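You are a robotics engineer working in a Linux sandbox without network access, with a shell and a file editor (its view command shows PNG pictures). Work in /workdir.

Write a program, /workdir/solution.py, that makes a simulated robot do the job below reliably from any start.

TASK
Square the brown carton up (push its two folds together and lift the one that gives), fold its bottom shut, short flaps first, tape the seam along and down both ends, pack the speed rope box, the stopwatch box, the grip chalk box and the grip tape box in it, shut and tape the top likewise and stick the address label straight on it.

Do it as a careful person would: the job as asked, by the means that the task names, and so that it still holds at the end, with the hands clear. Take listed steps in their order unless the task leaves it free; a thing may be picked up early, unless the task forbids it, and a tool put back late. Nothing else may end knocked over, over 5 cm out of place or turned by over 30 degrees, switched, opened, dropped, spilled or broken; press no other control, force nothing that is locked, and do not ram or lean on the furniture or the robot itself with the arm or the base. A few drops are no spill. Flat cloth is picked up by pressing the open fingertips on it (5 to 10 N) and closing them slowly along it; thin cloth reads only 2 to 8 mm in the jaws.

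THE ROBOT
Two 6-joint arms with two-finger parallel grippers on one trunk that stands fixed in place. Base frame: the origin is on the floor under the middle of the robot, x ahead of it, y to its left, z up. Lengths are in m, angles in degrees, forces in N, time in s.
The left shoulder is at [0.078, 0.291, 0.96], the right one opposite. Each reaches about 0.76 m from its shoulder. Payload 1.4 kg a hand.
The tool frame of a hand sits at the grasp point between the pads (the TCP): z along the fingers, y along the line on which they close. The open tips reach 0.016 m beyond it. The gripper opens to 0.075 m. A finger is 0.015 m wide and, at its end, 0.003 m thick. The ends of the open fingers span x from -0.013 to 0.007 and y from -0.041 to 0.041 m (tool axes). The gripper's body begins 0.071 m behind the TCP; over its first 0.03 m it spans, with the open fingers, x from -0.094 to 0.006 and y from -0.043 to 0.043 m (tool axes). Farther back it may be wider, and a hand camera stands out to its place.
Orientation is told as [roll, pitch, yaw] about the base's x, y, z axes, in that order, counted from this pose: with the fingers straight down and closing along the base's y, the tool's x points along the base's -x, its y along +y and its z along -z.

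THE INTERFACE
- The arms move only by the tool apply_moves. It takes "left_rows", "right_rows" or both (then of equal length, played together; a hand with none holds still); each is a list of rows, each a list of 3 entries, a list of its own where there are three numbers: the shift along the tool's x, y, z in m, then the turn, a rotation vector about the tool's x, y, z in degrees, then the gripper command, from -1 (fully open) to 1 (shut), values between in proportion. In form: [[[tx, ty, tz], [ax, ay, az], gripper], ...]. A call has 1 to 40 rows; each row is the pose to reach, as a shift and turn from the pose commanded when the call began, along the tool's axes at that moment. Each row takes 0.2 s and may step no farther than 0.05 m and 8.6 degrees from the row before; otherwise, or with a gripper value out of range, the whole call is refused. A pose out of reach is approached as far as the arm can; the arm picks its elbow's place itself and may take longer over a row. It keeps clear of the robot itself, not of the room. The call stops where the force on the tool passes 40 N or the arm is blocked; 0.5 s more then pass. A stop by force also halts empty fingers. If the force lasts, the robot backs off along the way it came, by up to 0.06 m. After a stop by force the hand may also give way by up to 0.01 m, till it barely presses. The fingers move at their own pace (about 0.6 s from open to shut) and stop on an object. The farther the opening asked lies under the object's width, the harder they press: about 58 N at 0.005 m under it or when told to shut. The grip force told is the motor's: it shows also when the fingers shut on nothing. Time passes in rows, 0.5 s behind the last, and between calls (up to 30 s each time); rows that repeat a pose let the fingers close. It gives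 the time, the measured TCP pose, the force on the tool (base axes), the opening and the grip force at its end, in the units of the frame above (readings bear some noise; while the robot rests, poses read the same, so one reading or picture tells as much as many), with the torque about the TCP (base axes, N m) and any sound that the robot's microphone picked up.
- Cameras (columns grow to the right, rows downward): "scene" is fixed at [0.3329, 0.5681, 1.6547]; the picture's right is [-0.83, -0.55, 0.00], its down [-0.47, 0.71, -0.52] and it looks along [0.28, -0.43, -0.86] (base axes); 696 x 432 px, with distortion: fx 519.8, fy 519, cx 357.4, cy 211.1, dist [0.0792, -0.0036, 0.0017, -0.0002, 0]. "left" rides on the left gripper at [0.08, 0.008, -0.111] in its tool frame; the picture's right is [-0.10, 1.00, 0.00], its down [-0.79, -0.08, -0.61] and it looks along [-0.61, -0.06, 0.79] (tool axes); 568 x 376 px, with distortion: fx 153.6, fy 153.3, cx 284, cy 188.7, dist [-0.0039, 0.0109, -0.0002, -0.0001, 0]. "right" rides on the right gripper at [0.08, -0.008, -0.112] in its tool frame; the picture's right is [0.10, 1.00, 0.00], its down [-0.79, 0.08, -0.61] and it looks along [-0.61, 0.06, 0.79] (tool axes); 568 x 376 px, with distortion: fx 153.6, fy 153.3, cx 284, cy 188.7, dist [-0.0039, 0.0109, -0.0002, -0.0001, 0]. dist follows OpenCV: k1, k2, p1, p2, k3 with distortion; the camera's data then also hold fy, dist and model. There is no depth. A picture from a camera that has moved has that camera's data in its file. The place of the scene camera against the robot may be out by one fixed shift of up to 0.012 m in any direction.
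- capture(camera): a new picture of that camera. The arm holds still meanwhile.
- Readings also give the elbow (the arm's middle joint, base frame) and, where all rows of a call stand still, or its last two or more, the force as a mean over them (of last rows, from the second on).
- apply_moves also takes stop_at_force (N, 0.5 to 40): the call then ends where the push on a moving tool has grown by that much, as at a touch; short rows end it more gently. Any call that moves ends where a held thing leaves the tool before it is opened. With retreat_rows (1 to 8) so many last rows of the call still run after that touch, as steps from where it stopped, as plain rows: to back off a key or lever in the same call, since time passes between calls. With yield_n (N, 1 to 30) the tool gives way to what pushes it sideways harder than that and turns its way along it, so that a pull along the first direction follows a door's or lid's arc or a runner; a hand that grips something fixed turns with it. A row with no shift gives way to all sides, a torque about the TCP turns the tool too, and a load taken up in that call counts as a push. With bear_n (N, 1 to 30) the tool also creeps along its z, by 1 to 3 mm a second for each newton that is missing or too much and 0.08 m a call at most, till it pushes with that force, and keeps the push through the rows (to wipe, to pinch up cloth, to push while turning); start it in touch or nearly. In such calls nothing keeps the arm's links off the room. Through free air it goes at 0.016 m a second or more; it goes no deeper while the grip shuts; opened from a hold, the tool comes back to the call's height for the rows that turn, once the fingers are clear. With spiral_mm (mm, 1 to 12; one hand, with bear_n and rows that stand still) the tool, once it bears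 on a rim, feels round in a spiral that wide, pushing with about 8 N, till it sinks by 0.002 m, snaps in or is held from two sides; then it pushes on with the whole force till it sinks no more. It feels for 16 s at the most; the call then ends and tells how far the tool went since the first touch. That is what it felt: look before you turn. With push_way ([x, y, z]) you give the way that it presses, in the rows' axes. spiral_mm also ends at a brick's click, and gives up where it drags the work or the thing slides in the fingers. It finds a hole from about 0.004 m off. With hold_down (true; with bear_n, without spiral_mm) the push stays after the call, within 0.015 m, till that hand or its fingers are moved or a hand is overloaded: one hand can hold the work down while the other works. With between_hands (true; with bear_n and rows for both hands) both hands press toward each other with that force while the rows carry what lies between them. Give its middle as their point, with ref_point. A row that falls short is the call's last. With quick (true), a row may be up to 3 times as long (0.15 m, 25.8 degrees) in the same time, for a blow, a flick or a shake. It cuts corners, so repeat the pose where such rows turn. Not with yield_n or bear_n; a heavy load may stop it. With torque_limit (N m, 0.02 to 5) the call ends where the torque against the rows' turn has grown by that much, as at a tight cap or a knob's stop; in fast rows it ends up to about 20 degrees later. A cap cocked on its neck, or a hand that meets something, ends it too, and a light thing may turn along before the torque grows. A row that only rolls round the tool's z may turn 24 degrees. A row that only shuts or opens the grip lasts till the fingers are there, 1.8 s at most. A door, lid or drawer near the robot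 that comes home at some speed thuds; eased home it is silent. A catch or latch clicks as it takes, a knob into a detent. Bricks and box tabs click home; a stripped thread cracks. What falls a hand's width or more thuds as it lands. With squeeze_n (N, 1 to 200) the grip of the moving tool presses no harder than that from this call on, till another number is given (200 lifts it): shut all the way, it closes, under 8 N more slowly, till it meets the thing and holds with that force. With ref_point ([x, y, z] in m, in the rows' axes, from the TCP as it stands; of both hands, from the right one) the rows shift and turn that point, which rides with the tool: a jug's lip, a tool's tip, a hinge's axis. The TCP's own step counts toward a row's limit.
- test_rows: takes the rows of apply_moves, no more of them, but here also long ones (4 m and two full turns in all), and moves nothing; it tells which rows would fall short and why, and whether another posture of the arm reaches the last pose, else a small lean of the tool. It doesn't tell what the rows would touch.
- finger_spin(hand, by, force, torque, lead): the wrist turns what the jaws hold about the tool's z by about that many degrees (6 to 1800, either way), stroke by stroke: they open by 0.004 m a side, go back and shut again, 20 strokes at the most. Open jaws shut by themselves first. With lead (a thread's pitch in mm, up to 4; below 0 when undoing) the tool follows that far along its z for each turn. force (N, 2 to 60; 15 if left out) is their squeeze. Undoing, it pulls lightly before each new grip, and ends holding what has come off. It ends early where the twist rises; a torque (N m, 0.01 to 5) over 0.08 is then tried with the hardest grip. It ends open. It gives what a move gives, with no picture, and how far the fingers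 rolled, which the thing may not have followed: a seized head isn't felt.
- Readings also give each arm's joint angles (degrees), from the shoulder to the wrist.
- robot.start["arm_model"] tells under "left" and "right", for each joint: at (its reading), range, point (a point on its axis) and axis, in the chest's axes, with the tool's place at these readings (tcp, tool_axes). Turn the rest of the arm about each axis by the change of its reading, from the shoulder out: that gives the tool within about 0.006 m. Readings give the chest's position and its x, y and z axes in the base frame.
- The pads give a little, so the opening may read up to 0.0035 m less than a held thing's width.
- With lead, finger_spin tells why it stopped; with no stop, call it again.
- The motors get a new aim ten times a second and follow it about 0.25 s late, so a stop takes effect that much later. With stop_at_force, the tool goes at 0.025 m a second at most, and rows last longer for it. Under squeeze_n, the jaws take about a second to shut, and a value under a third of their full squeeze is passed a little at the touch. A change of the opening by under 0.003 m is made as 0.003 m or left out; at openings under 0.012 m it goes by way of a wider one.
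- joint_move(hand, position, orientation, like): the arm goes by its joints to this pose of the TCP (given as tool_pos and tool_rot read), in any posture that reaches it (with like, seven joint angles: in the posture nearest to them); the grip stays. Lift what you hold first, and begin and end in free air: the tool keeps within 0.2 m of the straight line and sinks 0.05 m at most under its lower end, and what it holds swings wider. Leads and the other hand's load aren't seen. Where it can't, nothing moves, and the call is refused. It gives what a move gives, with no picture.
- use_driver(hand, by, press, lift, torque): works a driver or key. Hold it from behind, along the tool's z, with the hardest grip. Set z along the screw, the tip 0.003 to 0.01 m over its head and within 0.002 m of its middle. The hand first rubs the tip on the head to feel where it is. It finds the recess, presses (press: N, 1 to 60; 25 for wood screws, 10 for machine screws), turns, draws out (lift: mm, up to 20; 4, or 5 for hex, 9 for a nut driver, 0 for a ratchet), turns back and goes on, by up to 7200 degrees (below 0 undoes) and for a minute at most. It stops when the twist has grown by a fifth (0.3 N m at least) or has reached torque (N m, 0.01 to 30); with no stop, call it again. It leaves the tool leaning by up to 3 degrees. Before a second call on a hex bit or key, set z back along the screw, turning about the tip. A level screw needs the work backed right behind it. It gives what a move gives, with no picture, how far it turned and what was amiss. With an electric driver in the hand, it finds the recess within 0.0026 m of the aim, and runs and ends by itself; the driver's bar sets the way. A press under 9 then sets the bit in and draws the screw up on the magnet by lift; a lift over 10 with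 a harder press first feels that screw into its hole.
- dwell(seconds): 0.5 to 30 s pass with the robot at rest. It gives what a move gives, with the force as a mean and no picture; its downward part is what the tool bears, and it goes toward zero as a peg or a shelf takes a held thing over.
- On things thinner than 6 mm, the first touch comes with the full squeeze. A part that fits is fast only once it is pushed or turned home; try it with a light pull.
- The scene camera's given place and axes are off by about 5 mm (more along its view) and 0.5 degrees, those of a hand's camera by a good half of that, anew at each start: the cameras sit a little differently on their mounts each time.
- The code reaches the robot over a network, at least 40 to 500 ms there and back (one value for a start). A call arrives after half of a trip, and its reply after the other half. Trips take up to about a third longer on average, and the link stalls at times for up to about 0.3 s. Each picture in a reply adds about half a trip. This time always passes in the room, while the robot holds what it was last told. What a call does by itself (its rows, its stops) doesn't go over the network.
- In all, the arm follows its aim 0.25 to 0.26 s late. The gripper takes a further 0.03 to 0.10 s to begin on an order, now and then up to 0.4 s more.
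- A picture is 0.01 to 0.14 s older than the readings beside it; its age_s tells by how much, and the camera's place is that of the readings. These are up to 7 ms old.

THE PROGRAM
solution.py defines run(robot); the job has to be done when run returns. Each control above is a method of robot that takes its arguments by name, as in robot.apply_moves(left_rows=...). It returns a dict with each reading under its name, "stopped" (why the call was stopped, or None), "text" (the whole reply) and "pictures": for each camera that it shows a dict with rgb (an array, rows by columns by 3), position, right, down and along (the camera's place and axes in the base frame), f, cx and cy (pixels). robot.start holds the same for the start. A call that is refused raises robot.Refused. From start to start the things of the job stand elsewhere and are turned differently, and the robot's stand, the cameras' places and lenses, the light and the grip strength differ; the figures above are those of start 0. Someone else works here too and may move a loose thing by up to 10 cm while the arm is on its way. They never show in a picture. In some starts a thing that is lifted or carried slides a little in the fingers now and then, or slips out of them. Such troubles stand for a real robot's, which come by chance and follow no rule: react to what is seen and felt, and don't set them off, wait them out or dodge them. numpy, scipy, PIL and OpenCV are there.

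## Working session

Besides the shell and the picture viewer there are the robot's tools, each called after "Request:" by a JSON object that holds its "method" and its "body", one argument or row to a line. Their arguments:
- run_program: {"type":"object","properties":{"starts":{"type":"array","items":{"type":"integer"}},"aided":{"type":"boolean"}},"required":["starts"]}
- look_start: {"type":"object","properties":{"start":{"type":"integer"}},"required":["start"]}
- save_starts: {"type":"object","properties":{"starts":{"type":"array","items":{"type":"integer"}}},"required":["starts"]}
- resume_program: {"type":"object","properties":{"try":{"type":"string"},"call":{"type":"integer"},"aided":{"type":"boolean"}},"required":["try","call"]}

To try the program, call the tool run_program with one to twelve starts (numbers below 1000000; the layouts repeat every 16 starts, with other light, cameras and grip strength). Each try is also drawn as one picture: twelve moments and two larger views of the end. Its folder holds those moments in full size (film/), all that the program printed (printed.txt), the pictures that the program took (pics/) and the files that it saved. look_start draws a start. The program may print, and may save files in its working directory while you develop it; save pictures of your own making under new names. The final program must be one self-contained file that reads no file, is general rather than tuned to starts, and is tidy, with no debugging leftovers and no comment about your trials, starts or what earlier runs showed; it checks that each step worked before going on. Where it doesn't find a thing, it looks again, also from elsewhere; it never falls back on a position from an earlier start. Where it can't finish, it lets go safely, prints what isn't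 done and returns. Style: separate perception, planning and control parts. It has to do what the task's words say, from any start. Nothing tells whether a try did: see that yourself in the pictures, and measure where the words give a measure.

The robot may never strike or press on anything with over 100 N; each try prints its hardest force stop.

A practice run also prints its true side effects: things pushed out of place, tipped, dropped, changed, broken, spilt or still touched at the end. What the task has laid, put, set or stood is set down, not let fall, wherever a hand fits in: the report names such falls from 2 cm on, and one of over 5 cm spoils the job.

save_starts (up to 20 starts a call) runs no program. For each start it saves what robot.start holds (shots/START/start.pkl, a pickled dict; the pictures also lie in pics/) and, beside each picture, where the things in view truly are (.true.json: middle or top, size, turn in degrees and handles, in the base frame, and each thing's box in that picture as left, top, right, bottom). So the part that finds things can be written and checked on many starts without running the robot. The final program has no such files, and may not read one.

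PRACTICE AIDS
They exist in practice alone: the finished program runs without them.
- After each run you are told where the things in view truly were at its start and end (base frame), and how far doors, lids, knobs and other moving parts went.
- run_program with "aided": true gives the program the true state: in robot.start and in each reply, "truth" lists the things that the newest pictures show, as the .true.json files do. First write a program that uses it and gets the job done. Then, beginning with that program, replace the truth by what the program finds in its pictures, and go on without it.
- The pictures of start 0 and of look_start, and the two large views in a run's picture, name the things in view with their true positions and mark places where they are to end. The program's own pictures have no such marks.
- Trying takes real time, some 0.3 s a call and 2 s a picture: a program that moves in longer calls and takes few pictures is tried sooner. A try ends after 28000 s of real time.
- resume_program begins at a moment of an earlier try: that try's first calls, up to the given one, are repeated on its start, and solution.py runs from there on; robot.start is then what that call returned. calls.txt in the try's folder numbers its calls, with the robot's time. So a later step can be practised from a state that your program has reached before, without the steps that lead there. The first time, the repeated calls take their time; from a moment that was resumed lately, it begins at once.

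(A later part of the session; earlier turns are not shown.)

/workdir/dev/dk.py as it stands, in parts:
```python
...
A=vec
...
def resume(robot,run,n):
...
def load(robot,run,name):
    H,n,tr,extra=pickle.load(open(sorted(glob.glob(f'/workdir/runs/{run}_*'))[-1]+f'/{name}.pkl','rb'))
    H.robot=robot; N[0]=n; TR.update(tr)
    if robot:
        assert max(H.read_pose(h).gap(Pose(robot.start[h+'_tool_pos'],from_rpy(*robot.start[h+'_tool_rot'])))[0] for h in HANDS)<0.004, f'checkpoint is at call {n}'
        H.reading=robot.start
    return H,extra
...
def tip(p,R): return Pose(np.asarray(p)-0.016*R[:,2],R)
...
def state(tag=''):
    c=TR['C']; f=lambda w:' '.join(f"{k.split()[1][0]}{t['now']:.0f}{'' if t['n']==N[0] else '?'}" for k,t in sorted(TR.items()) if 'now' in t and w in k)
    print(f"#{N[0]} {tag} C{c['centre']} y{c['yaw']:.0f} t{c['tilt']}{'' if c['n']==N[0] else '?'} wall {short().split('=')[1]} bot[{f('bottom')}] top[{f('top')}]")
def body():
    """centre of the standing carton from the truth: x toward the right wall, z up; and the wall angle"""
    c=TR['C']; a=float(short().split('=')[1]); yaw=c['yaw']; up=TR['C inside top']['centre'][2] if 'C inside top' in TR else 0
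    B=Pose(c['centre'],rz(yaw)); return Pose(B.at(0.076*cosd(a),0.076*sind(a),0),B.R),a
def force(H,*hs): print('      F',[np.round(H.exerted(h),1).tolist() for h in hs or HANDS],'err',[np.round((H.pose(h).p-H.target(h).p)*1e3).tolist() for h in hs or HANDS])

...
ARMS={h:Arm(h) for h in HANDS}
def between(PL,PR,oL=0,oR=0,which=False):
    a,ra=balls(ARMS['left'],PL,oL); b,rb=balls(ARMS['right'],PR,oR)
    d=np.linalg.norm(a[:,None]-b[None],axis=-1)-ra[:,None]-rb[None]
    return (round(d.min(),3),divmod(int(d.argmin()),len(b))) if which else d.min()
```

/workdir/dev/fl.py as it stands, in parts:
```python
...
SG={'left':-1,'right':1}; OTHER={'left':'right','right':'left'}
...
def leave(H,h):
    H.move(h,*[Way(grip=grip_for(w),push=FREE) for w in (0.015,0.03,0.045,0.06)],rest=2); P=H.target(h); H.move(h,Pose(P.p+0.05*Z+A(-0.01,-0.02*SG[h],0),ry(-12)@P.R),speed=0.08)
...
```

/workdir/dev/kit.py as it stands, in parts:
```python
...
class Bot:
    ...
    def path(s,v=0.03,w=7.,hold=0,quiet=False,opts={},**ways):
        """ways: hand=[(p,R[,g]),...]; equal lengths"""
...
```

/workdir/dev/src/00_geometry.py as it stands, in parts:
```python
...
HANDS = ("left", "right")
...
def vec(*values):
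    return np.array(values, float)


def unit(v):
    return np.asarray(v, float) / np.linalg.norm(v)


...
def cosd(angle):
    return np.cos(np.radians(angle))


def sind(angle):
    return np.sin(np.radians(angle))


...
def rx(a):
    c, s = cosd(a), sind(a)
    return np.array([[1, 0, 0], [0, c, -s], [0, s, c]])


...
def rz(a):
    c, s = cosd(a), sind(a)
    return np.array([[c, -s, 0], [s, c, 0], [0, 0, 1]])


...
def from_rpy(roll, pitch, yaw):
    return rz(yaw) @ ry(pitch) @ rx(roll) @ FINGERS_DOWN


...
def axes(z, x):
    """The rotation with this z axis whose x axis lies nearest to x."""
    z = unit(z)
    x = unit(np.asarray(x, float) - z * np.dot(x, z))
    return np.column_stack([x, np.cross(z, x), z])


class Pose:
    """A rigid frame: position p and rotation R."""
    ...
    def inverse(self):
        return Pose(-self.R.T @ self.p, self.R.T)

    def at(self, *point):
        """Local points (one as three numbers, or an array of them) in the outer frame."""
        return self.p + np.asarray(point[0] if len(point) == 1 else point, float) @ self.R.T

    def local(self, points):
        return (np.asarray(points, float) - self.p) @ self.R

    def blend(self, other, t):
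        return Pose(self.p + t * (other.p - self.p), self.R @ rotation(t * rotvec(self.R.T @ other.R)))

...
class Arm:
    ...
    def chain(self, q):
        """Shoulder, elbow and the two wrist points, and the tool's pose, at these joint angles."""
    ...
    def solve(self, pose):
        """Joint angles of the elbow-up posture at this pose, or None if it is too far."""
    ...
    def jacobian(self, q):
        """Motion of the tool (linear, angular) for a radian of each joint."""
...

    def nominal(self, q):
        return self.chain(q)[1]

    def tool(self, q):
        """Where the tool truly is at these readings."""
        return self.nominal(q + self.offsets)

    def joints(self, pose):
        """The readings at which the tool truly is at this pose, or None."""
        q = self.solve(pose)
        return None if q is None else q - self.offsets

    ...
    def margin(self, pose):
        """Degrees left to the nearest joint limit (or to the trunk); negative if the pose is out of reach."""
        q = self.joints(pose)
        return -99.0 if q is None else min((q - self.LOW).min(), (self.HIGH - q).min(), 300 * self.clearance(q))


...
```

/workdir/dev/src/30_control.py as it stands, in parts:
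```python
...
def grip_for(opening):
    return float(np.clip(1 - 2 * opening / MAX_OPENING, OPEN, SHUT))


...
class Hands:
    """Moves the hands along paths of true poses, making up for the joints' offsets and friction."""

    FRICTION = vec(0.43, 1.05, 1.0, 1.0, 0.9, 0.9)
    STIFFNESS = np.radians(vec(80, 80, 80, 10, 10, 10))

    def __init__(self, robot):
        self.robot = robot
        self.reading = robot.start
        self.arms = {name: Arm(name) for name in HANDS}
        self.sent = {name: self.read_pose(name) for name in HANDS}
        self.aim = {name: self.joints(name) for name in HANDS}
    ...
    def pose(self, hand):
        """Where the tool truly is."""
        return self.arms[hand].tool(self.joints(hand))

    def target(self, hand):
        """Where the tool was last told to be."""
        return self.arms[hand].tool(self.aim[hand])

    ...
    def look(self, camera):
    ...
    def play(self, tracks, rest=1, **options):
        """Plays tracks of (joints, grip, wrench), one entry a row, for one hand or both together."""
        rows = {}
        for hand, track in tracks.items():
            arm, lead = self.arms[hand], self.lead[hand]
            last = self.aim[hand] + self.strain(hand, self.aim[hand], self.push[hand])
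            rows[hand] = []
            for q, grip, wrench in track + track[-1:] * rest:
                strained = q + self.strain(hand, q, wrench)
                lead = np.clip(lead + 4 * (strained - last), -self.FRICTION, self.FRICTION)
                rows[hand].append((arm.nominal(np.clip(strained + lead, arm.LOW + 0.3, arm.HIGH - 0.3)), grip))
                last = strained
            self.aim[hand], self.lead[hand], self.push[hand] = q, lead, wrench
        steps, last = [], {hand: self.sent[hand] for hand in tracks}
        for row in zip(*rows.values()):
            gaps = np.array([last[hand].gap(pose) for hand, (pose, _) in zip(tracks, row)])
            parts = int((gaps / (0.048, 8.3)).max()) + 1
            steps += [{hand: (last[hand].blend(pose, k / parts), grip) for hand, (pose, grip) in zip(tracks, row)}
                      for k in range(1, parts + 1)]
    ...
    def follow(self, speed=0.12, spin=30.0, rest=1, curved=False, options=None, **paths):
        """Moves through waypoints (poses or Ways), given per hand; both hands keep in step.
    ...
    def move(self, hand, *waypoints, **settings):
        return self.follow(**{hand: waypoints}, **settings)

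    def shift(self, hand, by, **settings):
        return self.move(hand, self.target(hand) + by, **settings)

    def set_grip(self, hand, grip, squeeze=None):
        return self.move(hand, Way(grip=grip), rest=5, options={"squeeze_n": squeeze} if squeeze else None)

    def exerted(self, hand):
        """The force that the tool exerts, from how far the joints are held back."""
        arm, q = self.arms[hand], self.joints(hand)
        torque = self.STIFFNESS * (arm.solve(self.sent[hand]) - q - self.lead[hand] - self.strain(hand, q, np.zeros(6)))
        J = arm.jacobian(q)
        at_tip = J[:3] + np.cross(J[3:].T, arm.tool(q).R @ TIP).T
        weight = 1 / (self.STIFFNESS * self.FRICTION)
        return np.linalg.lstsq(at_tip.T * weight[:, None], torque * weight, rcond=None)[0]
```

```bash
cd /workdir && cat >> dev/fl.py <<'EOF'
def longfold(B,h,th,r=0.055,out=0,w=0.0):
    side=-SG[h]; inw=-side*B.R[:,1]; n=cosd(th)*inw-sind(th)*Z
    pitch=np.interp(th,(0,90),(-35,-20) if h=='right' else (-5,-20))
    R=B.R@rz(90)@from_rpy(SG[h]*45,pitch,0)
    half=0.0075*abs(R[:,0]@n)+0.003*abs(R[:,1]@n)
    return tip(B.at(SG[h]*w,side*0.076,0.048)+r*(sind(th)*inw+cosd(th)*Z)-(0.002+half+out)*n,R),n
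EOF
cat > solution.py <<'EOF'
import sys; sys.path.insert(0,'/workdir/dev')
from fl import *
def run(robot):
    H=resume(robot,'046',177)
    B=Pose((0.445,-0.052,0.846),rz(-89))
    leave(H,'left')
    def ways(th,M,r=0.058,out=0,up=0):
        w={h:longfold(B,h,th,r,out) for h in HANDS}
        print('  clear',round(between(w['left'][0],w['right'][0]),3),[round(ARMS[h].margin(w[h][0])) for h in HANDS])
        return {h:[Way(T+up*Z,SHUT,M/r*n)] for h,(T,n) in w.items()}
    H.move('right',ways(0,0,out=0.02,up=0.06)['right'][0] if 0 else H.target('right')+A(0,-0.08,0.02))
    H.move('left',ways(0,0,out=0.015,up=0.045)['left'][0],curved=True); H.move('right',ways(0,0,out=0.015,up=0.045)['right'][0],curved=True)
    H.follow(speed=0.06,rest=2,**ways(0,0,out=0.012)); H.look('scene'); state('before')
    for th,M in ((3,.15),(10,.3),(20,.35),(35,.35),(55,.35),(75,.35),(88,.35)):
        H.follow(speed=0.04,rest=3,**ways(th,M)); H.look('scene'); state(th); force(H)
    H.look('left'); H.look('right')
EOF
python3 dev/mock.py -v | grep -v "^#\|F " | head -20
```

```text
ir/solution.py", line 12, in run
    H.move('left',ways(0,0,out=0.015,up=0.045)['left'][0],curved=True); H.move('right',ways(0,0,out=0.015,up=0.045)['right'][0],curved=True)
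                  ~~~~^^^^^^^^^^^^^^^^^^^^^^^^
  File "/workdir/solution.py", line 9, in ways
    print('  clear',round(between(w['left'][0],w['right'][0]),3),[round(ARMS[h].margin(w[h][0])) for h in HANDS])
                          ~~~~~~~^^^^^^^^^^^^^^^^^^^^^^^^^^^^
  File "/workdir/dev/dk.py", line 119, in between
    a,ra=balls(ARMS['left'],PL,oL); b,rb=balls(ARMS['right'],PR,oR)
         ~~~~~^^^^^^^^^^^^^^^^^^^^
  File "/workdir/dev/dk.py", line 112, in balls
    q=arm.solve(P); (s,e,w,c),T=arm.chain(q); o=opening/2
                                ~~~~~~~~~^^^
  File "/workdir/dev/src/00_geometry.py", line 137, in chain
    R = rz(s * q[0])
               ~^^^
TypeError: 'NoneType' object is not subscriptable
```

```bash
cd /workdir && cat > /tmp/a.py <<'EOF'
import sys; sys.path.insert(0,'/workdir/dev')
from fl import *
for x,y,yaw in ((0.445,-0.052,-89),(0.43,-0.05,-60),(0.43,-0.05,-45)):
  B=Pose((x,y,0.846),rz(yaw))
  for h in HANDS:
   for side in (1,-1):
    print(x,yaw,h,side)
    for roll in (30,45,60):
      print('   ',roll,[round(min(ARMS[h].margin(tip(B.at(0,side*0.09,0.048+z),B.R@rz(90)@from_rpy(SG[h]*roll,p,0))) for z in (0.055,0.1))) for p in (20,10,0,-10,-20,-30,-40)])
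EOF
python3 /tmp/a.py
```

```text
0.445 -89 left 1
    30 [-99, -99, -99, -99, -99, 23, 46]
    45 [-99, -99, -99, -99, 18, 41, 56]
    60 [-99, -99, -99, 21, 38, 44, 47]
0.445 -89 left -1
    30 [-2, 12, 24, 35, 45, 42, 35]
    45 [27, 36, 46, 53, 46, 39, 33]
    60 [31, 35, 40, 45, 41, 37, 32]
0.445 -89 right 1
    30 [-99, -99, -99, -99, 17, 41, 59]
    45 [-99, -99, -99, -99, 33, 51, 53]
    60 [-99, -99, -99, 22, 32, 34, 35]
0.445 -89 right -1
    30 [-2, 10, 22, 33, 44, 43, 35]
    45 [12, 23, 34, 45, 47, 40, 34]
    60 [26, 28, 31, 33, 36, 37, 33]
0.43 -60 left 1
    30 [-99, -99, 18, 30, 39, 49, 59]
    45 [39, 45, 51, 58, 65, 66, 62]
    60 [38, 45, 51, 57, 63, 63, 59]
0.43 -60 left -1
    30 [36, 37, 38, 40, 42, 39, 32]
    45 [30, 35, 39, 44, 40, 33, 27]
    60 [22, 29, 37, 38, 32, 27, 22]
0.43 -60 right 1
    30 [-99, -99, -99, -99, -99, 4, 41]
    45 [-99, -99, -99, -99, -99, -99, 31]
    60 [-99, -99, -99, -99, -99, -99, -99]
0.43 -60 right -1
    30 [-99, -18, -3, 10, 23, 36, 45]
    45 [-34, -19, -7, 5, 17, 29, 34]
    60 [-34, -24, -15, -7, 2, 11, 20]
0.43 -45 left 1
    30 [27, 30, 33, 37, 41, 46, 52]
    45 [35, 39, 43, 48, 53, 58, 58]
    60 [25, 33, 40, 47, 54, 53, 51]
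0.43 -45 left -1
    30 [20, 22, 24, 26, 27, 29, 29]
    45 [15, 20, 25, 29, 34, 35, 29]
    60 [10, 18, 25, 33, 33, 28, 24]
0.43 -45 right 1
    30 [-99, -99, -99, -99, -99, -99, 21]
    45 [-99, -99, -99, -99, -99, -99, -99]
    60 [-99, -99, -99, -99, -99, -99, -99]
0.43 -45 right -1
    30 [-99, -99, -19, -5, 7, 19, 31]
    45 [-99, -99, -34, -19, -8, 1, 9]
    60 [-99, -99, -99, -40, -31, -25, -21]
```

```bash
cd /workdir && cat > solution.py <<'EOF'
import sys; sys.path.insert(0,'/workdir/dev')
from fl import *
def run(robot):
    H=resume(robot,'046',177)
    B0=Pose((0.445,-0.052,0.846),rz(-89)); B=Pose((0.445,-0.05,0.846),rz(-60))
    H.move('right',H.target('right')+A(-0.03,-0.1,0.04))
    G=B0.inverse()@H.target('left')
    H.move('left',Way(push=FREE),*[B0.blend(B,t)@G for t in (0.33,0.66,1)],speed=0.06,rest=3); H.look('left'); state('turned')
    leave(H,'left'); H.look('left'); state('left'); B,a=body() if not hasattr(robot,'MOCK') else (B,90); print(B.p,B.yaw)
    def ways(th,M,r=0.058,out=0,up=0):
        w={h:longfold(B,h,th,r,out) for h in HANDS}
        print('  clear',round(between(w['left'][0],w['right'][0]),3),[round(ARMS[h].margin(w[h][0])) for h in HANDS])
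        return {h:[Way(T+up*Z,SHUT,M/r*n)] for h,(T,n) in w.items()}
    H.move('left',ways(0,0,out=0.015,up=0.045)['left'][0],curved=True); H.move('right',ways(0,0,out=0.015,up=0.045)['right'][0],curved=True)
    H.follow(speed=0.06,rest=2,**ways(0,0,out=0.012)); H.look('scene'); state('before')
    for th,M in ((3,.15),(10,.3),(20,.35),(35,.35),(55,.35),(75,.35),(88,.35)):
        H.follow(speed=0.04,rest=3,**ways(th,M)); H.look('scene'); state(th); force(H)
    H.look('left'); H.look('right')
EOF
python3 dev/mock.py -v | grep -v "^#\|F " | head -20
```

```text
mock ok, calls 203 clock 359.6
[ 0.445 -0.05   0.846] -59.99999999999999
  clear 0.133 [60, 35]
  clear 0.133 [60, 35]
  clear 0.13 [60, 35]
  clear 0.112 [59, 35]
  clear 0.103 [59, 36]
  clear 0.094 [58, 37]
  clear 0.079 [58, 36]
  clear 0.05 [58, 33]
  clear 0.028 [57, 30]
  clear 0.021 [53, 29]
```

Request:
{"method": "resume_program", "body": {
  "try": "046_start9",
  "call": 177,
  "aided": true
}}

```text
start 9: the program ran to its end; ended at 366 s after 26 calls; force stops 0; side effects: pp carton front bottom is still touched; pp carton back bottom is still touched; picture: runs/047_start9/film.png
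truly, at the start (base frame, m): brown carton middle [0.385, 0.005, 0.724], turned -90.0 degrees; speed rope box middle [0.447, 0.346, 0.738], turned 101.0 degrees; brown carton inside top [0.343, 0.005, 0.8], turned -90.0 degrees; stopwatch box middle [0.315, 0.2, 0.734], turned 3.0 degrees; grip chalk box middle [0.476, 0.181, 0.738], turned 15.0 degrees; grip tape box middle [0.598, 0.126, 0.737], turned -85.0 degrees; address label middle [0.586, -0.26, 0.795], turned -90.0 degrees; red tape gun middle [0.414, -0.426, 0.749], turned 10.0 degrees; brown carton left bottom flap middle [0.303, 0.03, 0.73], turned to 0.0 degrees (shut 90.0, open 0.0); brown carton left wall middle [0.385, 0.03, 0.73], turned to 2.0 degrees (shut 90.0, open 0.0); brown carton front bottom flap middle [0.299, 0.005, 0.724], turned to 0.0 degrees (shut 90.0, open 0.0); brown carton left top flap middle [0.467, 0.03, 0.73], turned to 0.0 degrees (shut 90.0, open 0.0); brown carton front top flap middle [0.471, 0.005, 0.724], turned to 0.0 degrees (shut 90.0, open 0.0); brown carton right bottom flap middle [0.303, -0.17, 0.726], turned to -0.0 degrees (shut 90.0, open 0.0); game ball middle [0.305, -0.715, 0.733], turned 90.0 degrees; brown carton right wall middle [0.385, -0.17, 0.726], turned to 2.0 degrees (shut 90.0, open 0.0)
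truly, at the end (base frame, m): brown carton middle [0.386, -0.101, 0.846], turned -50.0 degrees; speed rope box middle [0.447, 0.346, 0.738], turned 101.0 degrees; brown carton inside top [0.445, -0.052, 0.888], turned -50.0 degrees; stopwatch box middle [0.315, 0.2, 0.734], turned 3.0 degrees; grip chalk box middle [0.476, 0.181, 0.738], turned 15.0 degrees; grip tape box middle [0.598, 0.126, 0.737], turned -85.0 degrees; brown carton front bottom flap middle [0.415, -0.077, 0.903], turned to 75.6 degrees (shut 90.0, open 0.0); brown carton back bottom flap middle [0.496, -0.017, 0.929], turned to 24.2 degrees (shut 90.0, open 0.0); brown carton right bottom flap middle [0.489, -0.102, 0.891], turned to 88.2 degrees (shut 90.0, open 0.0); brown carton back wall middle [0.508, -0.007, 0.846], turned to 92.4 degrees (shut 90.0, open 0.0); brown carton left bottom flap middle [0.405, -0.006, 0.891], turned to 89.3 degrees (shut 90.0, open 0.0); brown carton right wall middle [0.512, -0.132, 0.846], turned to 87.6 degrees (shut 90.0, open 0.0); brown carton left wall middle [0.382, 0.024, 0.846], turned to 87.6 degrees (shut 90.0, open 0.0); brown carton front top flap middle [0.389, -0.098, 0.76], turned to 5.8 degrees (shut 90.0, open 0.0); brown carton back top flap middle [0.508, -0.007, 0.76], turned to 0.0 degrees (shut 90.0, open 0.0); brown carton right top flap middle [0.512, -0.132, 0.763], turned to 0.0 degrees (shut 90.0, open 0.0)
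truly, parts that move: brown carton left bottom flap turns from 90 (shut) to 0 (open) degrees: 0 at the start, 0 to 89.3 on the way, 89.3 at the end; brown carton left wall turns from 90 (shut) to 0 (open) degrees: 2 at the start, 2 to 90 on the way, 87.6 at the end; brown carton front bottom flap turns from 90 (shut) to 0 (open) degrees: 0 at the start, 0 to 75.6 on the way, 75.6 at the end; brown carton left top flap turns from 90 (shut) to 0 (open) degrees: 0 at the start, 0 to 0 on the way, 0 at the end; brown carton front top flap turns from 90 (shut) to 0 (open) degrees: 0 at the start, -2.5 to 5.8 on the way, 5.8 at the end; brown carton right bottom flap turns from 90 (shut) to 0 (open) degrees: -0 at the start, -0 to 150.6 on the way, 88.2 at the end; brown carton right wall turns from 90 (shut) to 0 (open) degrees: 2 at the start, 2 to 90 on the way, 87.6 at the end; brown carton back bottom flap turns from 90 (shut) to 0 (open) degrees: -1.4 at the start, -1.4 to 24.2 on the way, 24.2 at the end
#180 turned C[0.377, -0.085, 0.848] y-61 t91 wall 87.4 bot[b-1 f0 l80 r81] top[b1 f-1 l0 r0?]
#183 left C[0.376, -0.086, 0.846] y-61 t90 wall 87.4 bot[b-1 f0 l80 r81] top[b1 f-1 l0 r0?]
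[ 0.445 -0.05   0.846] -59.99999999999999
  clear 0.133 [60, 35]
  clear 0.133 [60, 35]
  clear 0.13 [60, 35]
#187 before C[0.376, -0.086, 0.846] y-61 t90 wall 87.4 bot[b-1 f0 l80 r81] top[b1 f-1 l0 r0?]
  clear 0.112 [59, 35]
#189 3 C[0.375, -0.089, 0.846] y-60 t90 wall 88.5 bot[b4 f7 l80 r81] top[b1 f-0 l0 r0?]
      F [[-1.3, -0.5, 0.2], [1.1, 2.0, -0.8]] err [[-9.0, -2.0, -14.0], [7.0, -2.0, -0.0]]
  clear 0.103 [59, 36]
#191 10 C[0.377, -0.091, 0.846] y-55 t90 wall 89.3 bot[b10 f13 l80 r81] top[b1 f-0 l0 r0?]
      F [[-2.0, -4.0, -2.6], [2.4, 2.7, -1.4]] err [[-12.0, 1.0, -10.0], [9.0, -2.0, -2.0]]
  clear 0.094 [58, 37]
#193 20 C[0.377, -0.092, 0.846] y-55 t90 wall 90.0 bot[b11 f18 l81 r81] top[b1 f0 l0 r0?]
      F [[-5.0, -3.0, -1.2], [4.2, 4.6, -3.1]] err [[-3.0, 4.0, -14.0], [4.0, -4.0, -1.0]]
  clear 0.079 [58, 36]
#195 35 C[0.379, -0.091, 0.846] y-55 t90 wall 90.0 bot[b13 f19 l81 r82] top[b2 f-1 l0 r0?]
      F [[-6.4, -3.6, -2.0], [5.8, 6.9, -6.3]] err [[9.0, 14.0, -14.0], [-7.0, -9.0, 3.0]]
  clear 0.05 [58, 33]
#197 55 C[0.392, -0.093, 0.846] y-51 t90 wall 90.0 bot[b20 f22 l82 r82] top[b6 f-2 l0 r0?]
      F [[-6.2, -5.7, -4.7], [5.8, 7.2, -8.7]] err [[25.0, 25.0, -6.0], [-15.0, -11.0, 8.0]]
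  clear 0.028 [57, 30]
#199 75 C[0.395, -0.094, 0.846] y-50 t90 wall 90.0 bot[b23 f29 l84 r84] top[b8 f-2 l0 r0?]
      F [[-4.9, -7.1, -7.0], [4.8, 7.8, -12.1]] err [[36.0, 35.0, 2.0], [-19.0, -12.0, 20.0]]
  clear 0.021 [53, 29]
#201 88 C[0.386, -0.101, 0.846] y-50 t90 wall 87.6 bot[b24 f75 l89 r88] top[b0 f6 l0 r0?]
      F [[-2.2, -5.9, -9.3], [3.6, 3.8, -7.0]] err [[35.0, 25.0, 14.0], [-21.0, -12.0, -3.0]]
```

```bash
cd /workdir && cat > solution.py <<'EOF'
import sys; sys.path.insert(0,'/workdir/dev')
from fl import *
def run(robot):
    H=resume(robot,'047',187)
    B=Pose((0.4425,-0.049,0.846),rz(-61))
    def ways(th,M,r=0.064,out=0):
        T,n=longfold(B,'right',th,r,out); F=M/r*(n-0.25*(sind(th)*B.R[:,1]+cosd(th)*Z))
        R=B.R@rz(90)@from_rpy(-45,12,0)
        L=tip(B.at(0,0.076+0.002+0.007+out-0.02*sind(min(th,5)),0.048+0.02),R)
        return dict(right=[Way(T,SHUT,F)],left=[Way(L,SHUT,-(F-F[2]*Z)-1*Z)])
    H.follow(speed=0.05,rest=2,**ways(0,0,out=0.008))
    for th,M in ((3,.12),(10,.28),(18,.36),(20,.45),(22,.55),(24,.65),(40,.5),(60,.38),(85,.35)):
        H.follow(speed=0.04,rest=3,**ways(th,M)); H.look('scene'); state((th,M)); force(H)
    H.look('left'); H.look('right')
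EOF
python3 dev/mock.py
```

```text
mock ok, calls 208 clock 367.1
```

Request:
{"method": "resume_program", "body": {
  "try": "047_start9",
  "call": 187,
  "aided": true
}}

```text
start 9: the program ran to its end; ended at 371 s after 21 calls; force stops 0; side effects: pp carton back bottom is still touched; pp carton front bottom is still touched; picture: runs/048_start9/film.png
truly, at the start (base frame, m): brown carton middle [0.385, 0.005, 0.724], turned -90.0 degrees; speed rope box middle [0.447, 0.346, 0.738], turned 101.0 degrees; brown carton inside top [0.343, 0.005, 0.8], turned -90.0 degrees; stopwatch box middle [0.315, 0.2, 0.734], turned 3.0 degrees; grip chalk box middle [0.476, 0.181, 0.738], turned 15.0 degrees; grip tape box middle [0.598, 0.126, 0.737], turned -85.0 degrees; address label middle [0.586, -0.26, 0.795], turned -90.0 degrees; red tape gun middle [0.414, -0.426, 0.749], turned 10.0 degrees; brown carton left bottom flap middle [0.303, 0.03, 0.73], turned to 0.0 degrees (shut 90.0, open 0.0); brown carton left wall middle [0.385, 0.03, 0.73], turned to 2.0 degrees (shut 90.0, open 0.0); brown carton front bottom flap middle [0.299, 0.005, 0.724], turned to 0.0 degrees (shut 90.0, open 0.0); brown carton left top flap middle [0.467, 0.03, 0.73], turned to 0.0 degrees (shut 90.0, open 0.0); brown carton front top flap middle [0.471, 0.005, 0.724], turned to 0.0 degrees (shut 90.0, open 0.0); brown carton right bottom flap middle [0.303, -0.17, 0.726], turned to -0.0 degrees (shut 90.0, open 0.0); game ball middle [0.305, -0.715, 0.733], turned 90.0 degrees; brown carton right wall middle [0.385, -0.17, 0.726], turned to 2.0 degrees (shut 90.0, open 0.0)
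truly, at the end (base frame, m): brown carton middle [0.421, -0.096, 0.864], turned -48.0 degrees; speed rope box middle [0.447, 0.346, 0.738], turned 101.0 degrees; brown carton inside top [0.483, -0.041, 0.893], turned -48.0 degrees; stopwatch box middle [0.315, 0.2, 0.734], turned 3.0 degrees; grip chalk box middle [0.476, 0.181, 0.738], turned 15.0 degrees; grip tape box middle [0.598, 0.126, 0.737], turned -85.0 degrees; brown carton front bottom flap middle [0.443, -0.077, 0.944], turned to 23.3 degrees (shut 90.0, open 0.0); brown carton back bottom flap middle [0.545, 0.013, 0.924], turned to 1.6 degrees (shut 90.0, open 0.0); brown carton back wall middle [0.534, 0.005, 0.839], turned to 90.0 degrees (shut 90.0, open 0.0); brown carton left bottom flap middle [0.442, 0.008, 0.9], turned to 82.6 degrees (shut 90.0, open 0.0); brown carton right bottom flap middle [0.526, -0.088, 0.899], turned to 82.8 degrees (shut 90.0, open 0.0); brown carton left wall middle [0.41, 0.031, 0.852], turned to 90.0 degrees (shut 90.0, open 0.0); brown carton back top flap middle [0.515, -0.011, 0.757], turned to 16.9 degrees (shut 90.0, open 0.0); brown carton right wall middle [0.545, -0.121, 0.85], turned to 89.9 degrees (shut 90.0, open 0.0); brown carton front top flap middle [0.41, -0.105, 0.779], turned to -0.2 degrees (shut 90.0, open 0.0); brown carton left top flap middle [0.4, 0.022, 0.771], turned to 0.6 degrees (shut 90.0, open 0.0)
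truly, parts that move: brown carton left bottom flap turns from 90 (shut) to 0 (open) degrees: 0 at the start, 0 to 82.6 on the way, 82.6 at the end; brown carton left wall turns from 90 (shut) to 0 (open) degrees: 2 at the start, 2 to 90 on the way, 90 at the end; brown carton front bottom flap turns from 90 (shut) to 0 (open) degrees: 0 at the start, 0 to 23.3 on the way, 23.3 at the end; brown carton left top flap turns from 90 (shut) to 0 (open) degrees: 0 at the start, 0 to 0.6 on the way, 0.6 at the end; brown carton front top flap turns from 90 (shut) to 0 (open) degrees: 0 at the start, -1 to 0 on the way, -0.2 at the end; brown carton right bottom flap turns from 90 (shut) to 0 (open) degrees: -0 at the start, -0 to 82.8 on the way, 82.8 at the end; brown carton right wall turns from 90 (shut) to 0 (open) degrees: 2 at the start, 2 to 90 on the way, 89.9 at the end; brown carton back bottom flap turns from 90 (shut) to 0 (open) degrees: -1.4 at the start, -1.4 to 1.6 on the way, 1.6 at the end
#190 (3, 0.12) C[0.376, -0.094, 0.847] y-59 t90 wall 87.9 bot[b-1 f4 l80 r81] top[b0 f-1? l0 r0]
      F [[-0.8, -0.6, 0.2], [0.5, 0.9, -0.4]] err [[-9.0, 2.0, -19.0], [4.0, -1.0, -1.0]]
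#192 (10, 0.28) C[0.388, -0.114, 0.859] y-51 t95 wall 88.8 bot[b-1 f10 l80 r81] top[b0 f-0 l0 r0?]
      F [[-2.5, -1.8, 0.2], [2.1, 2.1, -1.3]] err [[-11.0, 1.0, -19.0], [8.0, -3.0, -4.0]]
#194 (18, 0.36) C[0.389, -0.115, 0.859] y-50 t95 wall 89.2 bot[b-1 f12 l80 r81] top[b0 f-0 l0 r0?]
      F [[-3.2, -1.9, 0.4], [4.0, 3.9, -2.0]] err [[-11.0, 1.0, -19.0], [1.0, -7.0, -9.0]]
#196 (20, 0.45) C[0.39, -0.117, 0.859] y-50 t95 wall 89.9 bot[b-1 f17 l80 r81] top[b0 f-0 l0 r0?]
      F [[-4.1, -2.5, 0.4], [4.7, 4.5, -3.0]] err [[-12.0, 1.0, -19.0], [4.0, -8.0, -10.0]]
#198 (22, 0.55) C[0.391, -0.118, 0.858] y-50 t95 wall 90.0 bot[b-0 f18 l81 r81] top[b2 f-0 l0 r0?]
      F [[-5.0, -3.2, 0.4], [5.3, 5.0, -3.6]] err [[-12.0, 1.0, -19.0], [3.0, -10.0, -11.0]]
#200 (24, 0.65) C[0.393, -0.118, 0.855] y-49 t94 wall 90.0 bot[b-0 f19 l81 r82] top[b5 f-0 l0 r0?]
      F [[-5.9, -3.8, 0.6], [6.5, 6.0, -4.9]] err [[-13.0, 1.0, -20.0], [3.0, -11.0, -13.0]]
#202 (40, 0.5) C[0.402, -0.109, 0.863] y-50 t97 wall 90.0 bot[b-0 f19 l81 r81] top[b6 f-0 l0 r0?]
      F [[-4.7, -3.4, 1.0], [5.2, 5.3, -4.4]] err [[1.0, 9.0, -19.0], [-6.0, -15.0, -17.0]]
#204 (60, 0.38) C[0.413, -0.103, 0.862] y-48 t98 wall 90.0 bot[b1 f20 l81 r82] top[b15 f-0 l0 r0?]
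      F [[-3.7, -2.9, 1.1], [3.5, 5.6, -6.3]] err [[13.0, 16.0, -18.0], [-10.0, -15.0, -2.0]]
#206 (85, 0.35) C[0.422, -0.096, 0.865] y-48 t100 wall 90.0 bot[b2 f22 l82 r82] top[b17? f-0 l1 r-0]
      F [[-2.8, -2.8, 1.6], [1.7, 6.1, -10.2]] err [[22.0, 24.0, -19.0], [-11.0, -13.0, 18.0]]
```

```bash
cd /workdir && cat > /tmp/a.py <<'EOF'
import sys; sys.path.insert(0,'/workdir/dev')
from fl import *
for run,ns in (('047',(178,179,181,182,184,185,186,188,190)),('048',(188,189,191,193,195))):
  for n in ns:
    H=resume(None,run,n); h='left'; q=H.joints(h)
    print(n,'q',np.round(q),'dq',np.round(q-H.aim[h],1),'lead',np.round(H.lead[h],1),'cmd-q',np.round(H.arms[h].solve(H.sent[h])-q,1),'err',np.round((H.pose(h).p-H.target(h).p)*1e3))
EOF
python3 /tmp/a.py
```

```text
178 q [ 38.  16. 100.  32.  59. -40.] dq [ 0.2  0.6  0.3 -0.4  0.4  0.4] lead [ 0.4  0.9 -0.8 -1.  -0.9  0.9] cmd-q [ 0.2  0.9 -0.6  0.5 -0.6  0.5] err [-0. -0. -5.]
179 q [ 48.  13. 106.  16.  84.  -6.] dq [ 0.1  0.1  0.1  0.3 -0.   0.5] lead [ 0.4  1.  -0.5 -1.   0.9  0.9] cmd-q [ 0.4  0.9 -0.6 -1.3  0.9  0.4] err [-2.  1. -3.]
181 q [ 48.  13. 106.  16.  84.  -6.] dq [ 0.1  0.1  0.  -0.3  0.5  0.5] lead [ 0.4  1.  -0.5 -1.   0.9  0.9] cmd-q [ 0.4  0.9 -0.5 -0.7  0.4  0.4] err [ 1. -0. -1.]
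182 q [ 51.   1. 112.  14.  92. -11.] dq [0.  0.1 0.1 0.1 0.3 0.3] lead [ 0.4 -1.   1.  -1.   0.9 -0.9] cmd-q [ 0.4 -1.1  0.9 -1.1  0.6 -1.2] err [-0.  1. -2.]
184 q [22. 33. 68. 37. 70. 61.] dq [-0.2 -0.4  0.4 -0.4  0.2 -0.3] lead [-0.4  1.  -1.   1.  -0.9  0.9] cmd-q [-0.2  1.5 -1.4  1.4 -1.1  1.2] err [1. 2. 1.]
185 q [22. 33. 68. 37. 70. 61.] dq [-0.2 -0.4  0.3 -0.3 -0.  -0. ] lead [-0.4  1.  -1.   1.  -0.9  0.9] cmd-q [-0.2  1.5 -1.3  1.3 -0.9  0.9] err [1. 2. 2.]
186 q [22. 33. 79. 27. 70. 62.] dq [-0.1 -0.3  0.6 -0.  -0.1  0.2] lead [ 0.4  1.   1.  -1.  -0.2  0.9] cmd-q [ 0.5  1.3  0.4 -1.  -0.   0.7] err [-2.  1. -1.]
188 q [24. 32. 83. 25. 70. 63.] dq [ 0.2  1.   0.9  0.6 -1.6  0.1] lead [ 0.4 -1.   1.  -1.  -0.9  0.9] cmd-q [ 1.2 -2.   0.4  0.2 -1.7  0.8] err [ -9.  -2. -14.]
190 q [25. 30. 85. 25. 71. 63.] dq [-0.2  0.3  1.   1.7 -2.2  0.1] lead [ 0.4 -1.   1.   1.  -0.9  0.9] cmd-q [ 2.4 -1.   0.8  3.2 -3.1  0.8] err [-12.   1. -10.]
188 q [20. 44. 73. 32. 58. 66.] dq [0.1 0.2 0.6 0.5 0.9 0. ] lead [-0.4  1.  -1.   1.  -0.9  0.9] cmd-q [-0.5  1.2 -1.4  1.  -1.1  0.7] err [-3.  2. -7.]
189 q [20. 43. 77. 30. 58. 68.] dq [ 0.1  1.4  1.1  1.2 -0.3  0.2] lead [ 0.4 -1.   1.  -0.8 -0.9  0.9] cmd-q [ 1.  -2.   0.4 -0.2 -1.4  0.5] err [ -9.   2. -19.]
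191 q [21. 43. 77. 31. 57. 68.] dq [ 0.1  1.4  1.1  1.4 -0.4  0.1] lead [ 0.4 -1.   1.   1.  -0.9  0.8] cmd-q [ 1.7 -2.   0.7  2.9 -3.2  0.4] err [-11.   1. -19.]
193 q [21. 43. 77. 31. 57. 68.] dq [ 0.2  1.3  1.2  1.4 -0.4  0.2] lead [ 0.4 -1.   1.   1.  -0.9  0.7] cmd-q [ 1.9 -1.8  0.6  3.5 -3.8  0.1] err [-11.   1. -19.]
195 q [21. 43. 77. 31. 57. 68.] dq [ 0.2  1.3  1.3  1.4 -0.5  0.1] lead [ 0.4 -0.9  1.   1.  -0.9  0.5] cmd-q [ 2.3 -1.7  0.7  4.2 -4.6  0. ] err [-12.   1. -19.]
```

```bash
cd /workdir && cat > dev/an17.py <<'EOF'
import sys; sys.path.insert(0,'/workdir/dev')
from dk import *
def gravity(arm,q):
    """gravity torque per joint for lumped masses (Nm)"""
    (s,e,w,c),T=arm.chain(q); pitch=rz(arm.side*q[0])[:,1]; swing=np.cross(pitch,unit(c-w))
    J=[(arm.base,arm.side*Z),(s,pitch),(e,pitch),(w,pitch),(c,arm.side*swing),(c,arm.side*T.R[:,2])]
    M=[(1,(s+e)/2,1.2),(2,(e+w)/2,0.9),(3,(w+c)/2,0.45),(4,c,0.35),(5,T.at(-0.035,0,-0.1),0.75)]
    return np.array([sum(m*np.cross(p-o,-9.81*Z)@ax for k,p,m in M if k>=j) for j,(o,ax) in enumerate(J)])
if __name__=='__main__':
  rows=[]
  for f in sorted(glob.glob('/workdir/runs/*/states.pkl')):
    F=open(f,'rb'); prev=None
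    while True:
        try: k,b=pickle.load(F)
        except EOFError: break
        H=pickle.loads(b)[0]
        if prev is not None:
          for h in HANDS:
            if abs(H.push[h]).max()>0 or abs(prev.push[h]).max()>0 or H.load[h]: continue
            q=H.joints(h); d=q-prev.joints(h); c=H.arms[h].solve(H.sent[h])
            if c is None: continue
            g=gravity(H.arms[h],q)
            for j in range(6):
                if abs(d[j])>3 and abs(H.lead[h][j])>0.99*Hands.FRICTION[j] and d[j]*H.lead[h][j]>0: rows.append((h=='right',j,np.sign(d[j]),g[j],c[j]-q[j],int(f.split('_start')[1].split('/')[0])))
        prev=H
  R=np.array(rows,float); print(len(R),set(R[:,5]))
  for h in (0,1):
    for j in range(6):
        r=R[(R[:,0]==h)&(R[:,1]==j)]; 
        if len(r)<6: continue
        M=np.c_[r[:,2],r[:,2]*abs(r[:,3]),r[:,3]]; x=least_squares(lambda x:np.r_[M@x-r[:,4],1e-3*x],np.zeros(3),loss='soft_l1',f_scale=0.15).x
        print('LR'[h],j,len(r),'g range',np.round([r[:,3].min(),r[:,3].max()],1),'fr0,fr/Nm,sag/Nm',x.round(2),'mad',np.median(abs(M@x-r[:,4])).round(2))
EOF
python3 dev/an17.py
```

```text
633 {np.float64(9.0)}
L 0 61 g range [0. 0.] fr0,fr/Nm,sag/Nm [0.45 0.   0.  ] mad 0.08
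L 1 40 g range [ 3.4 10.8] fr0,fr/Nm,sag/Nm [ 0.41  0.12 -0.01] mad 0.12
L 2 51 g range [2.5 6.1] fr0,fr/Nm,sag/Nm [ 0.06  0.18 -0.04] mad 0.18
L 3 68 g range [-0.7  1.3] fr0,fr/Nm,sag/Nm [0.86 0.41 0.06] mad 0.21
L 4 55 g range [-0.3  0.4] fr0,fr/Nm,sag/Nm [ 0.68  1.08 -0.37] mad 0.14
L 5 51 g range [-0.1  0. ] fr0,fr/Nm,sag/Nm [ 0.95 -1.37  0.85] mad 0.16
R 0 61 g range [0. 0.] fr0,fr/Nm,sag/Nm [0.45 0.   0.  ] mad 0.13
R 1 35 g range [ 3.3 10.7] fr0,fr/Nm,sag/Nm [ 0.24  0.13 -0.02] mad 0.15
R 2 38 g range [2.4 5.6] fr0,fr/Nm,sag/Nm [ 0.64  0.07 -0.01] mad 0.15
R 3 61 g range [-0.8  1.1] fr0,fr/Nm,sag/Nm [ 0.79  0.17 -0.25] mad 0.21
R 4 47 g range [-0.3  0.4] fr0,fr/Nm,sag/Nm [ 0.66  1.21 -0.81] mad 0.15
R 5 65 g range [-0.1  0. ] fr0,fr/Nm,sag/Nm [ 0.69  0.16 -0.76] mad 0.1
```

```bash
cd /workdir && python3 - <<'EOF'
s=open('dev/src/00_geometry.py').read()
s=s.replace('''    def nominal(self, q):''','''    def weight(self, q):
        """The torques with which the motors bear the arm itself."""
        (shoulder, elbow, wrist, cuff), tool = self.chain(q + self.offsets)
        masses = [((shoulder + elbow) / 2, 11.8), ((elbow + wrist) / 2, 8.8), ((wrist + cuff) / 2, 4.4), (cuff, 3.4),
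                  (tool.at(-0.035, 0, -0.1), 7.4)]
        wrenches = np.array([force * np.r_[Z, np.cross(point - tool.p, Z)] for point, force in masses])
        return np.r_[0, np.triu(self.jacobian(q).T[1:] @ wrenches.T).sum(1)]

    def nominal(self, q):''')
open('dev/src/00_geometry.py','w').write(s)
s=open('dev/src/30_control.py').read()
s=s.replace("FRICTION = vec(0.43, 1.05, 1.0, 1.0, 0.9, 0.9)","FRICTION, LOAD_FRICTION = vec(0.45, 0.33, 0.3, 0.75, 0.7, 0.75), 0.17")
s=s.replace('''                lead = np.clip(lead + 4 * (strained - last), -self.FRICTION, self.FRICTION)
''','''                friction = self.FRICTION + self.LOAD_FRICTION * abs(arm.weight(q) / self.STIFFNESS + strained - q)
                lead = np.clip(lead + 6 * (strained - last), -friction, friction)
''')
s=s.replace("weight = 1 / (self.STIFFNESS * self.FRICTION)","weight = 1 / (self.STIFFNESS * self.FRICTION + self.LOAD_FRICTION * abs(arm.weight(q)))")
open('dev/src/30_control.py','w').write(s)
EOF
cat >> dev/fl.py <<'EOF'
def endpinch(B,h,side,th,lam=65,w0=0.08,r=0.055):
    s=SG[h]; F=B@Pose((s*w0,side*0.076,0.048),rx(side*th))
    return F@Pose((0,0,r),axes((-s*sind(lam),0,-cosd(lam)),(0,0,-1)))
EOF
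cat > /tmp/a.py <<'EOF'
import sys; sys.path.insert(0,'/workdir/dev')
from fl import *
from an17 import gravity
q=A(20,44,73,32,58,66); print(ARMS['left'].weight(q),gravity(ARMS['left'],q))
for x,y,yaw in ((0.44,-0.06,-90),(0.44,-0.06,-75),(0.44,-0.06,-60)):
  B=Pose((x,y,0.846),rz(yaw)); print(yaw)
  for h in HANDS:
    for side in (1,-1):
      print('  ',h,side,[(lam,[round(ARMS[h].margin(endpinch(B,h,side,t,lam))) for t in (0,35,70)]) for lam in (45,60,75,90)])
    print('  press',h,[[round(ARMS[h].margin(tip(B.at(0,0,0.044+z),B.R@rz(90)@from_rpy(0,p,0)))) for z in (0,0.04,0.09)] for p in (0,-10,-20)])
EOF
python3 /tmp/a.py
```

```text
[  0.     -10.9658  -5.4824  -0.6699  -0.2671   0.0436] [ 0.     10.9734  5.4863  0.6689  0.2655 -0.0434]
-90
   left 1 [(45, [26, 54, 29]), (60, [33, 46, 23]), (75, [20, 28, 19]), (90, [12, 14, 10])]
   left -1 [(45, [51, 4, -99]), (60, [38, 22, -99]), (75, [25, 14, 4]), (90, [17, 15, 14])]
  press left [[-99, -99, -99], [-99, -99, -99], [16, -99, -99]]
   right 1 [(45, [17, 41, 23]), (60, [23, 32, 25]), (75, [13, 14, 15]), (90, [-74, -51, -37])]
   right -1 [(45, [37, -10, -99]), (60, [29, -2, -99]), (75, [13, 3, -37]), (90, [-62, -43, -45])]
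  press right [[3, -99, -99], [22, 12, -5], [37, 28, 16]]
-75
   left 1 [(45, [49, 57, 28]), (60, [43, 48, 18]), (75, [33, 43, 9]), (90, [26, 16, 1])]
   left -1 [(45, [52, 35, -9]), (60, [46, 30, 9]), (75, [33, 29, 18]), (90, [13, 12, 5])]
  press left [[-99, -99, -99], [-99, -99, -99], [2, -99, -99]]
   right 1 [(45, [-99, 22, 25]), (60, [-99, 10, 16]), (75, [-99, -26, -46]), (90, [-99, -99, -53])]
   right -1 [(45, [15, -99, -99]), (60, [6, -38, -99]), (75, [-18, -41, -99]), (90, [-62, -58, -71])]
  press right [[1, -99, -99], [23, 13, -4], [40, 31, 19]]
-60
   left 1 [(45, [64, 55, 26]), (60, [57, 42, 18]), (75, [47, 33, 5]), (90, [18, 10, -6])]
   left -1 [(45, [42, 43, 14]), (60, [34, 39, 23]), (75, [29, 30, 17]), (90, [11, 7, -3])]
  press left [[-99, -99, -99], [-99, -99, -99], [-99, -99, -99]]
   right 1 [(45, [-99, 0, 8]), (60, [-99, -23, -37]), (75, [-99, -99, -43]), (90, [-99, -99, -99])]
   right -1 [(45, [-7, -99, -99]), (60, [-22, -99, -99]), (75, [-43, -99, -99]), (90, [-64, -99, -99])]
  press right [[0, -99, -99], [23, 14, -4], [41, 33, 20]]
```

```bash
cd /workdir && cat >> dev/fl.py <<'EOF'
def presser(B,z=0.0):
    return tip(B.at(0,-0.018,0.046+z),B.R@rz(90)@from_rpy(0,-25,0))
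def turn_flap(H,B,h,side,top,see,lam=55):
    G=lambda th,r=0.055: endpinch(B,h,side,th,lam,0.075,r)
    P=G(0); H.move(h,Way(P+0.05*Z+SG[h]*0.03*B.R[:,0],grip_for(0.05),FREE),curved=True); H.move(h,P,speed=0.06,rest=2); H.set_grip(h,SHUT,30)
    yield
    for ths in ((5,10,20),(30,40),(50,60,top)):
        H.move(h,*[Way(G(th),push=-4*Z,at=G(th).local(B.at(SG[h]*0.075,0,0.05))) for th in ths],spin=20,rest=3); see(ths[-1])
    yield
    H.move(h,Way(G(0.58*top),push=FREE),spin=25,rest=2); H.move(h,*[Way(grip=grip_for(w)) for w in (0.012,0.025)],rest=3); see('open')
    H.shift(h,SG[h]*0.055*B.R[:,0]+0.02*Z,speed=0.08); see('left')
    yield
EOF
cat > solution.py <<'EOF'
import sys; sys.path.insert(0,'/workdir/dev')
from fl import *
def run(robot):
    H=resume(robot,'047',183)
    B=Pose((0.4425,-0.049,0.846),rz(-61))
    def see(tag): H.look('scene'); state(tag); force(H)
    far=turn_flap(H,B,'left',1,68,see); next(far); see('pinched')
    H.move('right',Way(presser(B,0.1),OPEN),curved=True); H.move('right',presser(B,0.03),Way(presser(B,0),push=-3*Z),speed=0.06,rest=3); see('pressed'); H.look('right')
    next(far)
    H.move('right',Way(presser(B,0.02)-0.01*B.R[:,1],push=FREE),presser(B,0.1),presser(B,0.1)+A(-0.02,-0.2,0.02),speed=0.08); see('lifted')
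    next(far)
    H.shift('left',0.04*Z-0.05*B.R[:,1]-0.02*B.R[:,0])
    for _ in turn_flap(H,B,'left',-1,68,see): pass
    H.look('left')
EOF
python3 dev/mock.py
```

```text
mock ok, calls 220 clock 393.8
```

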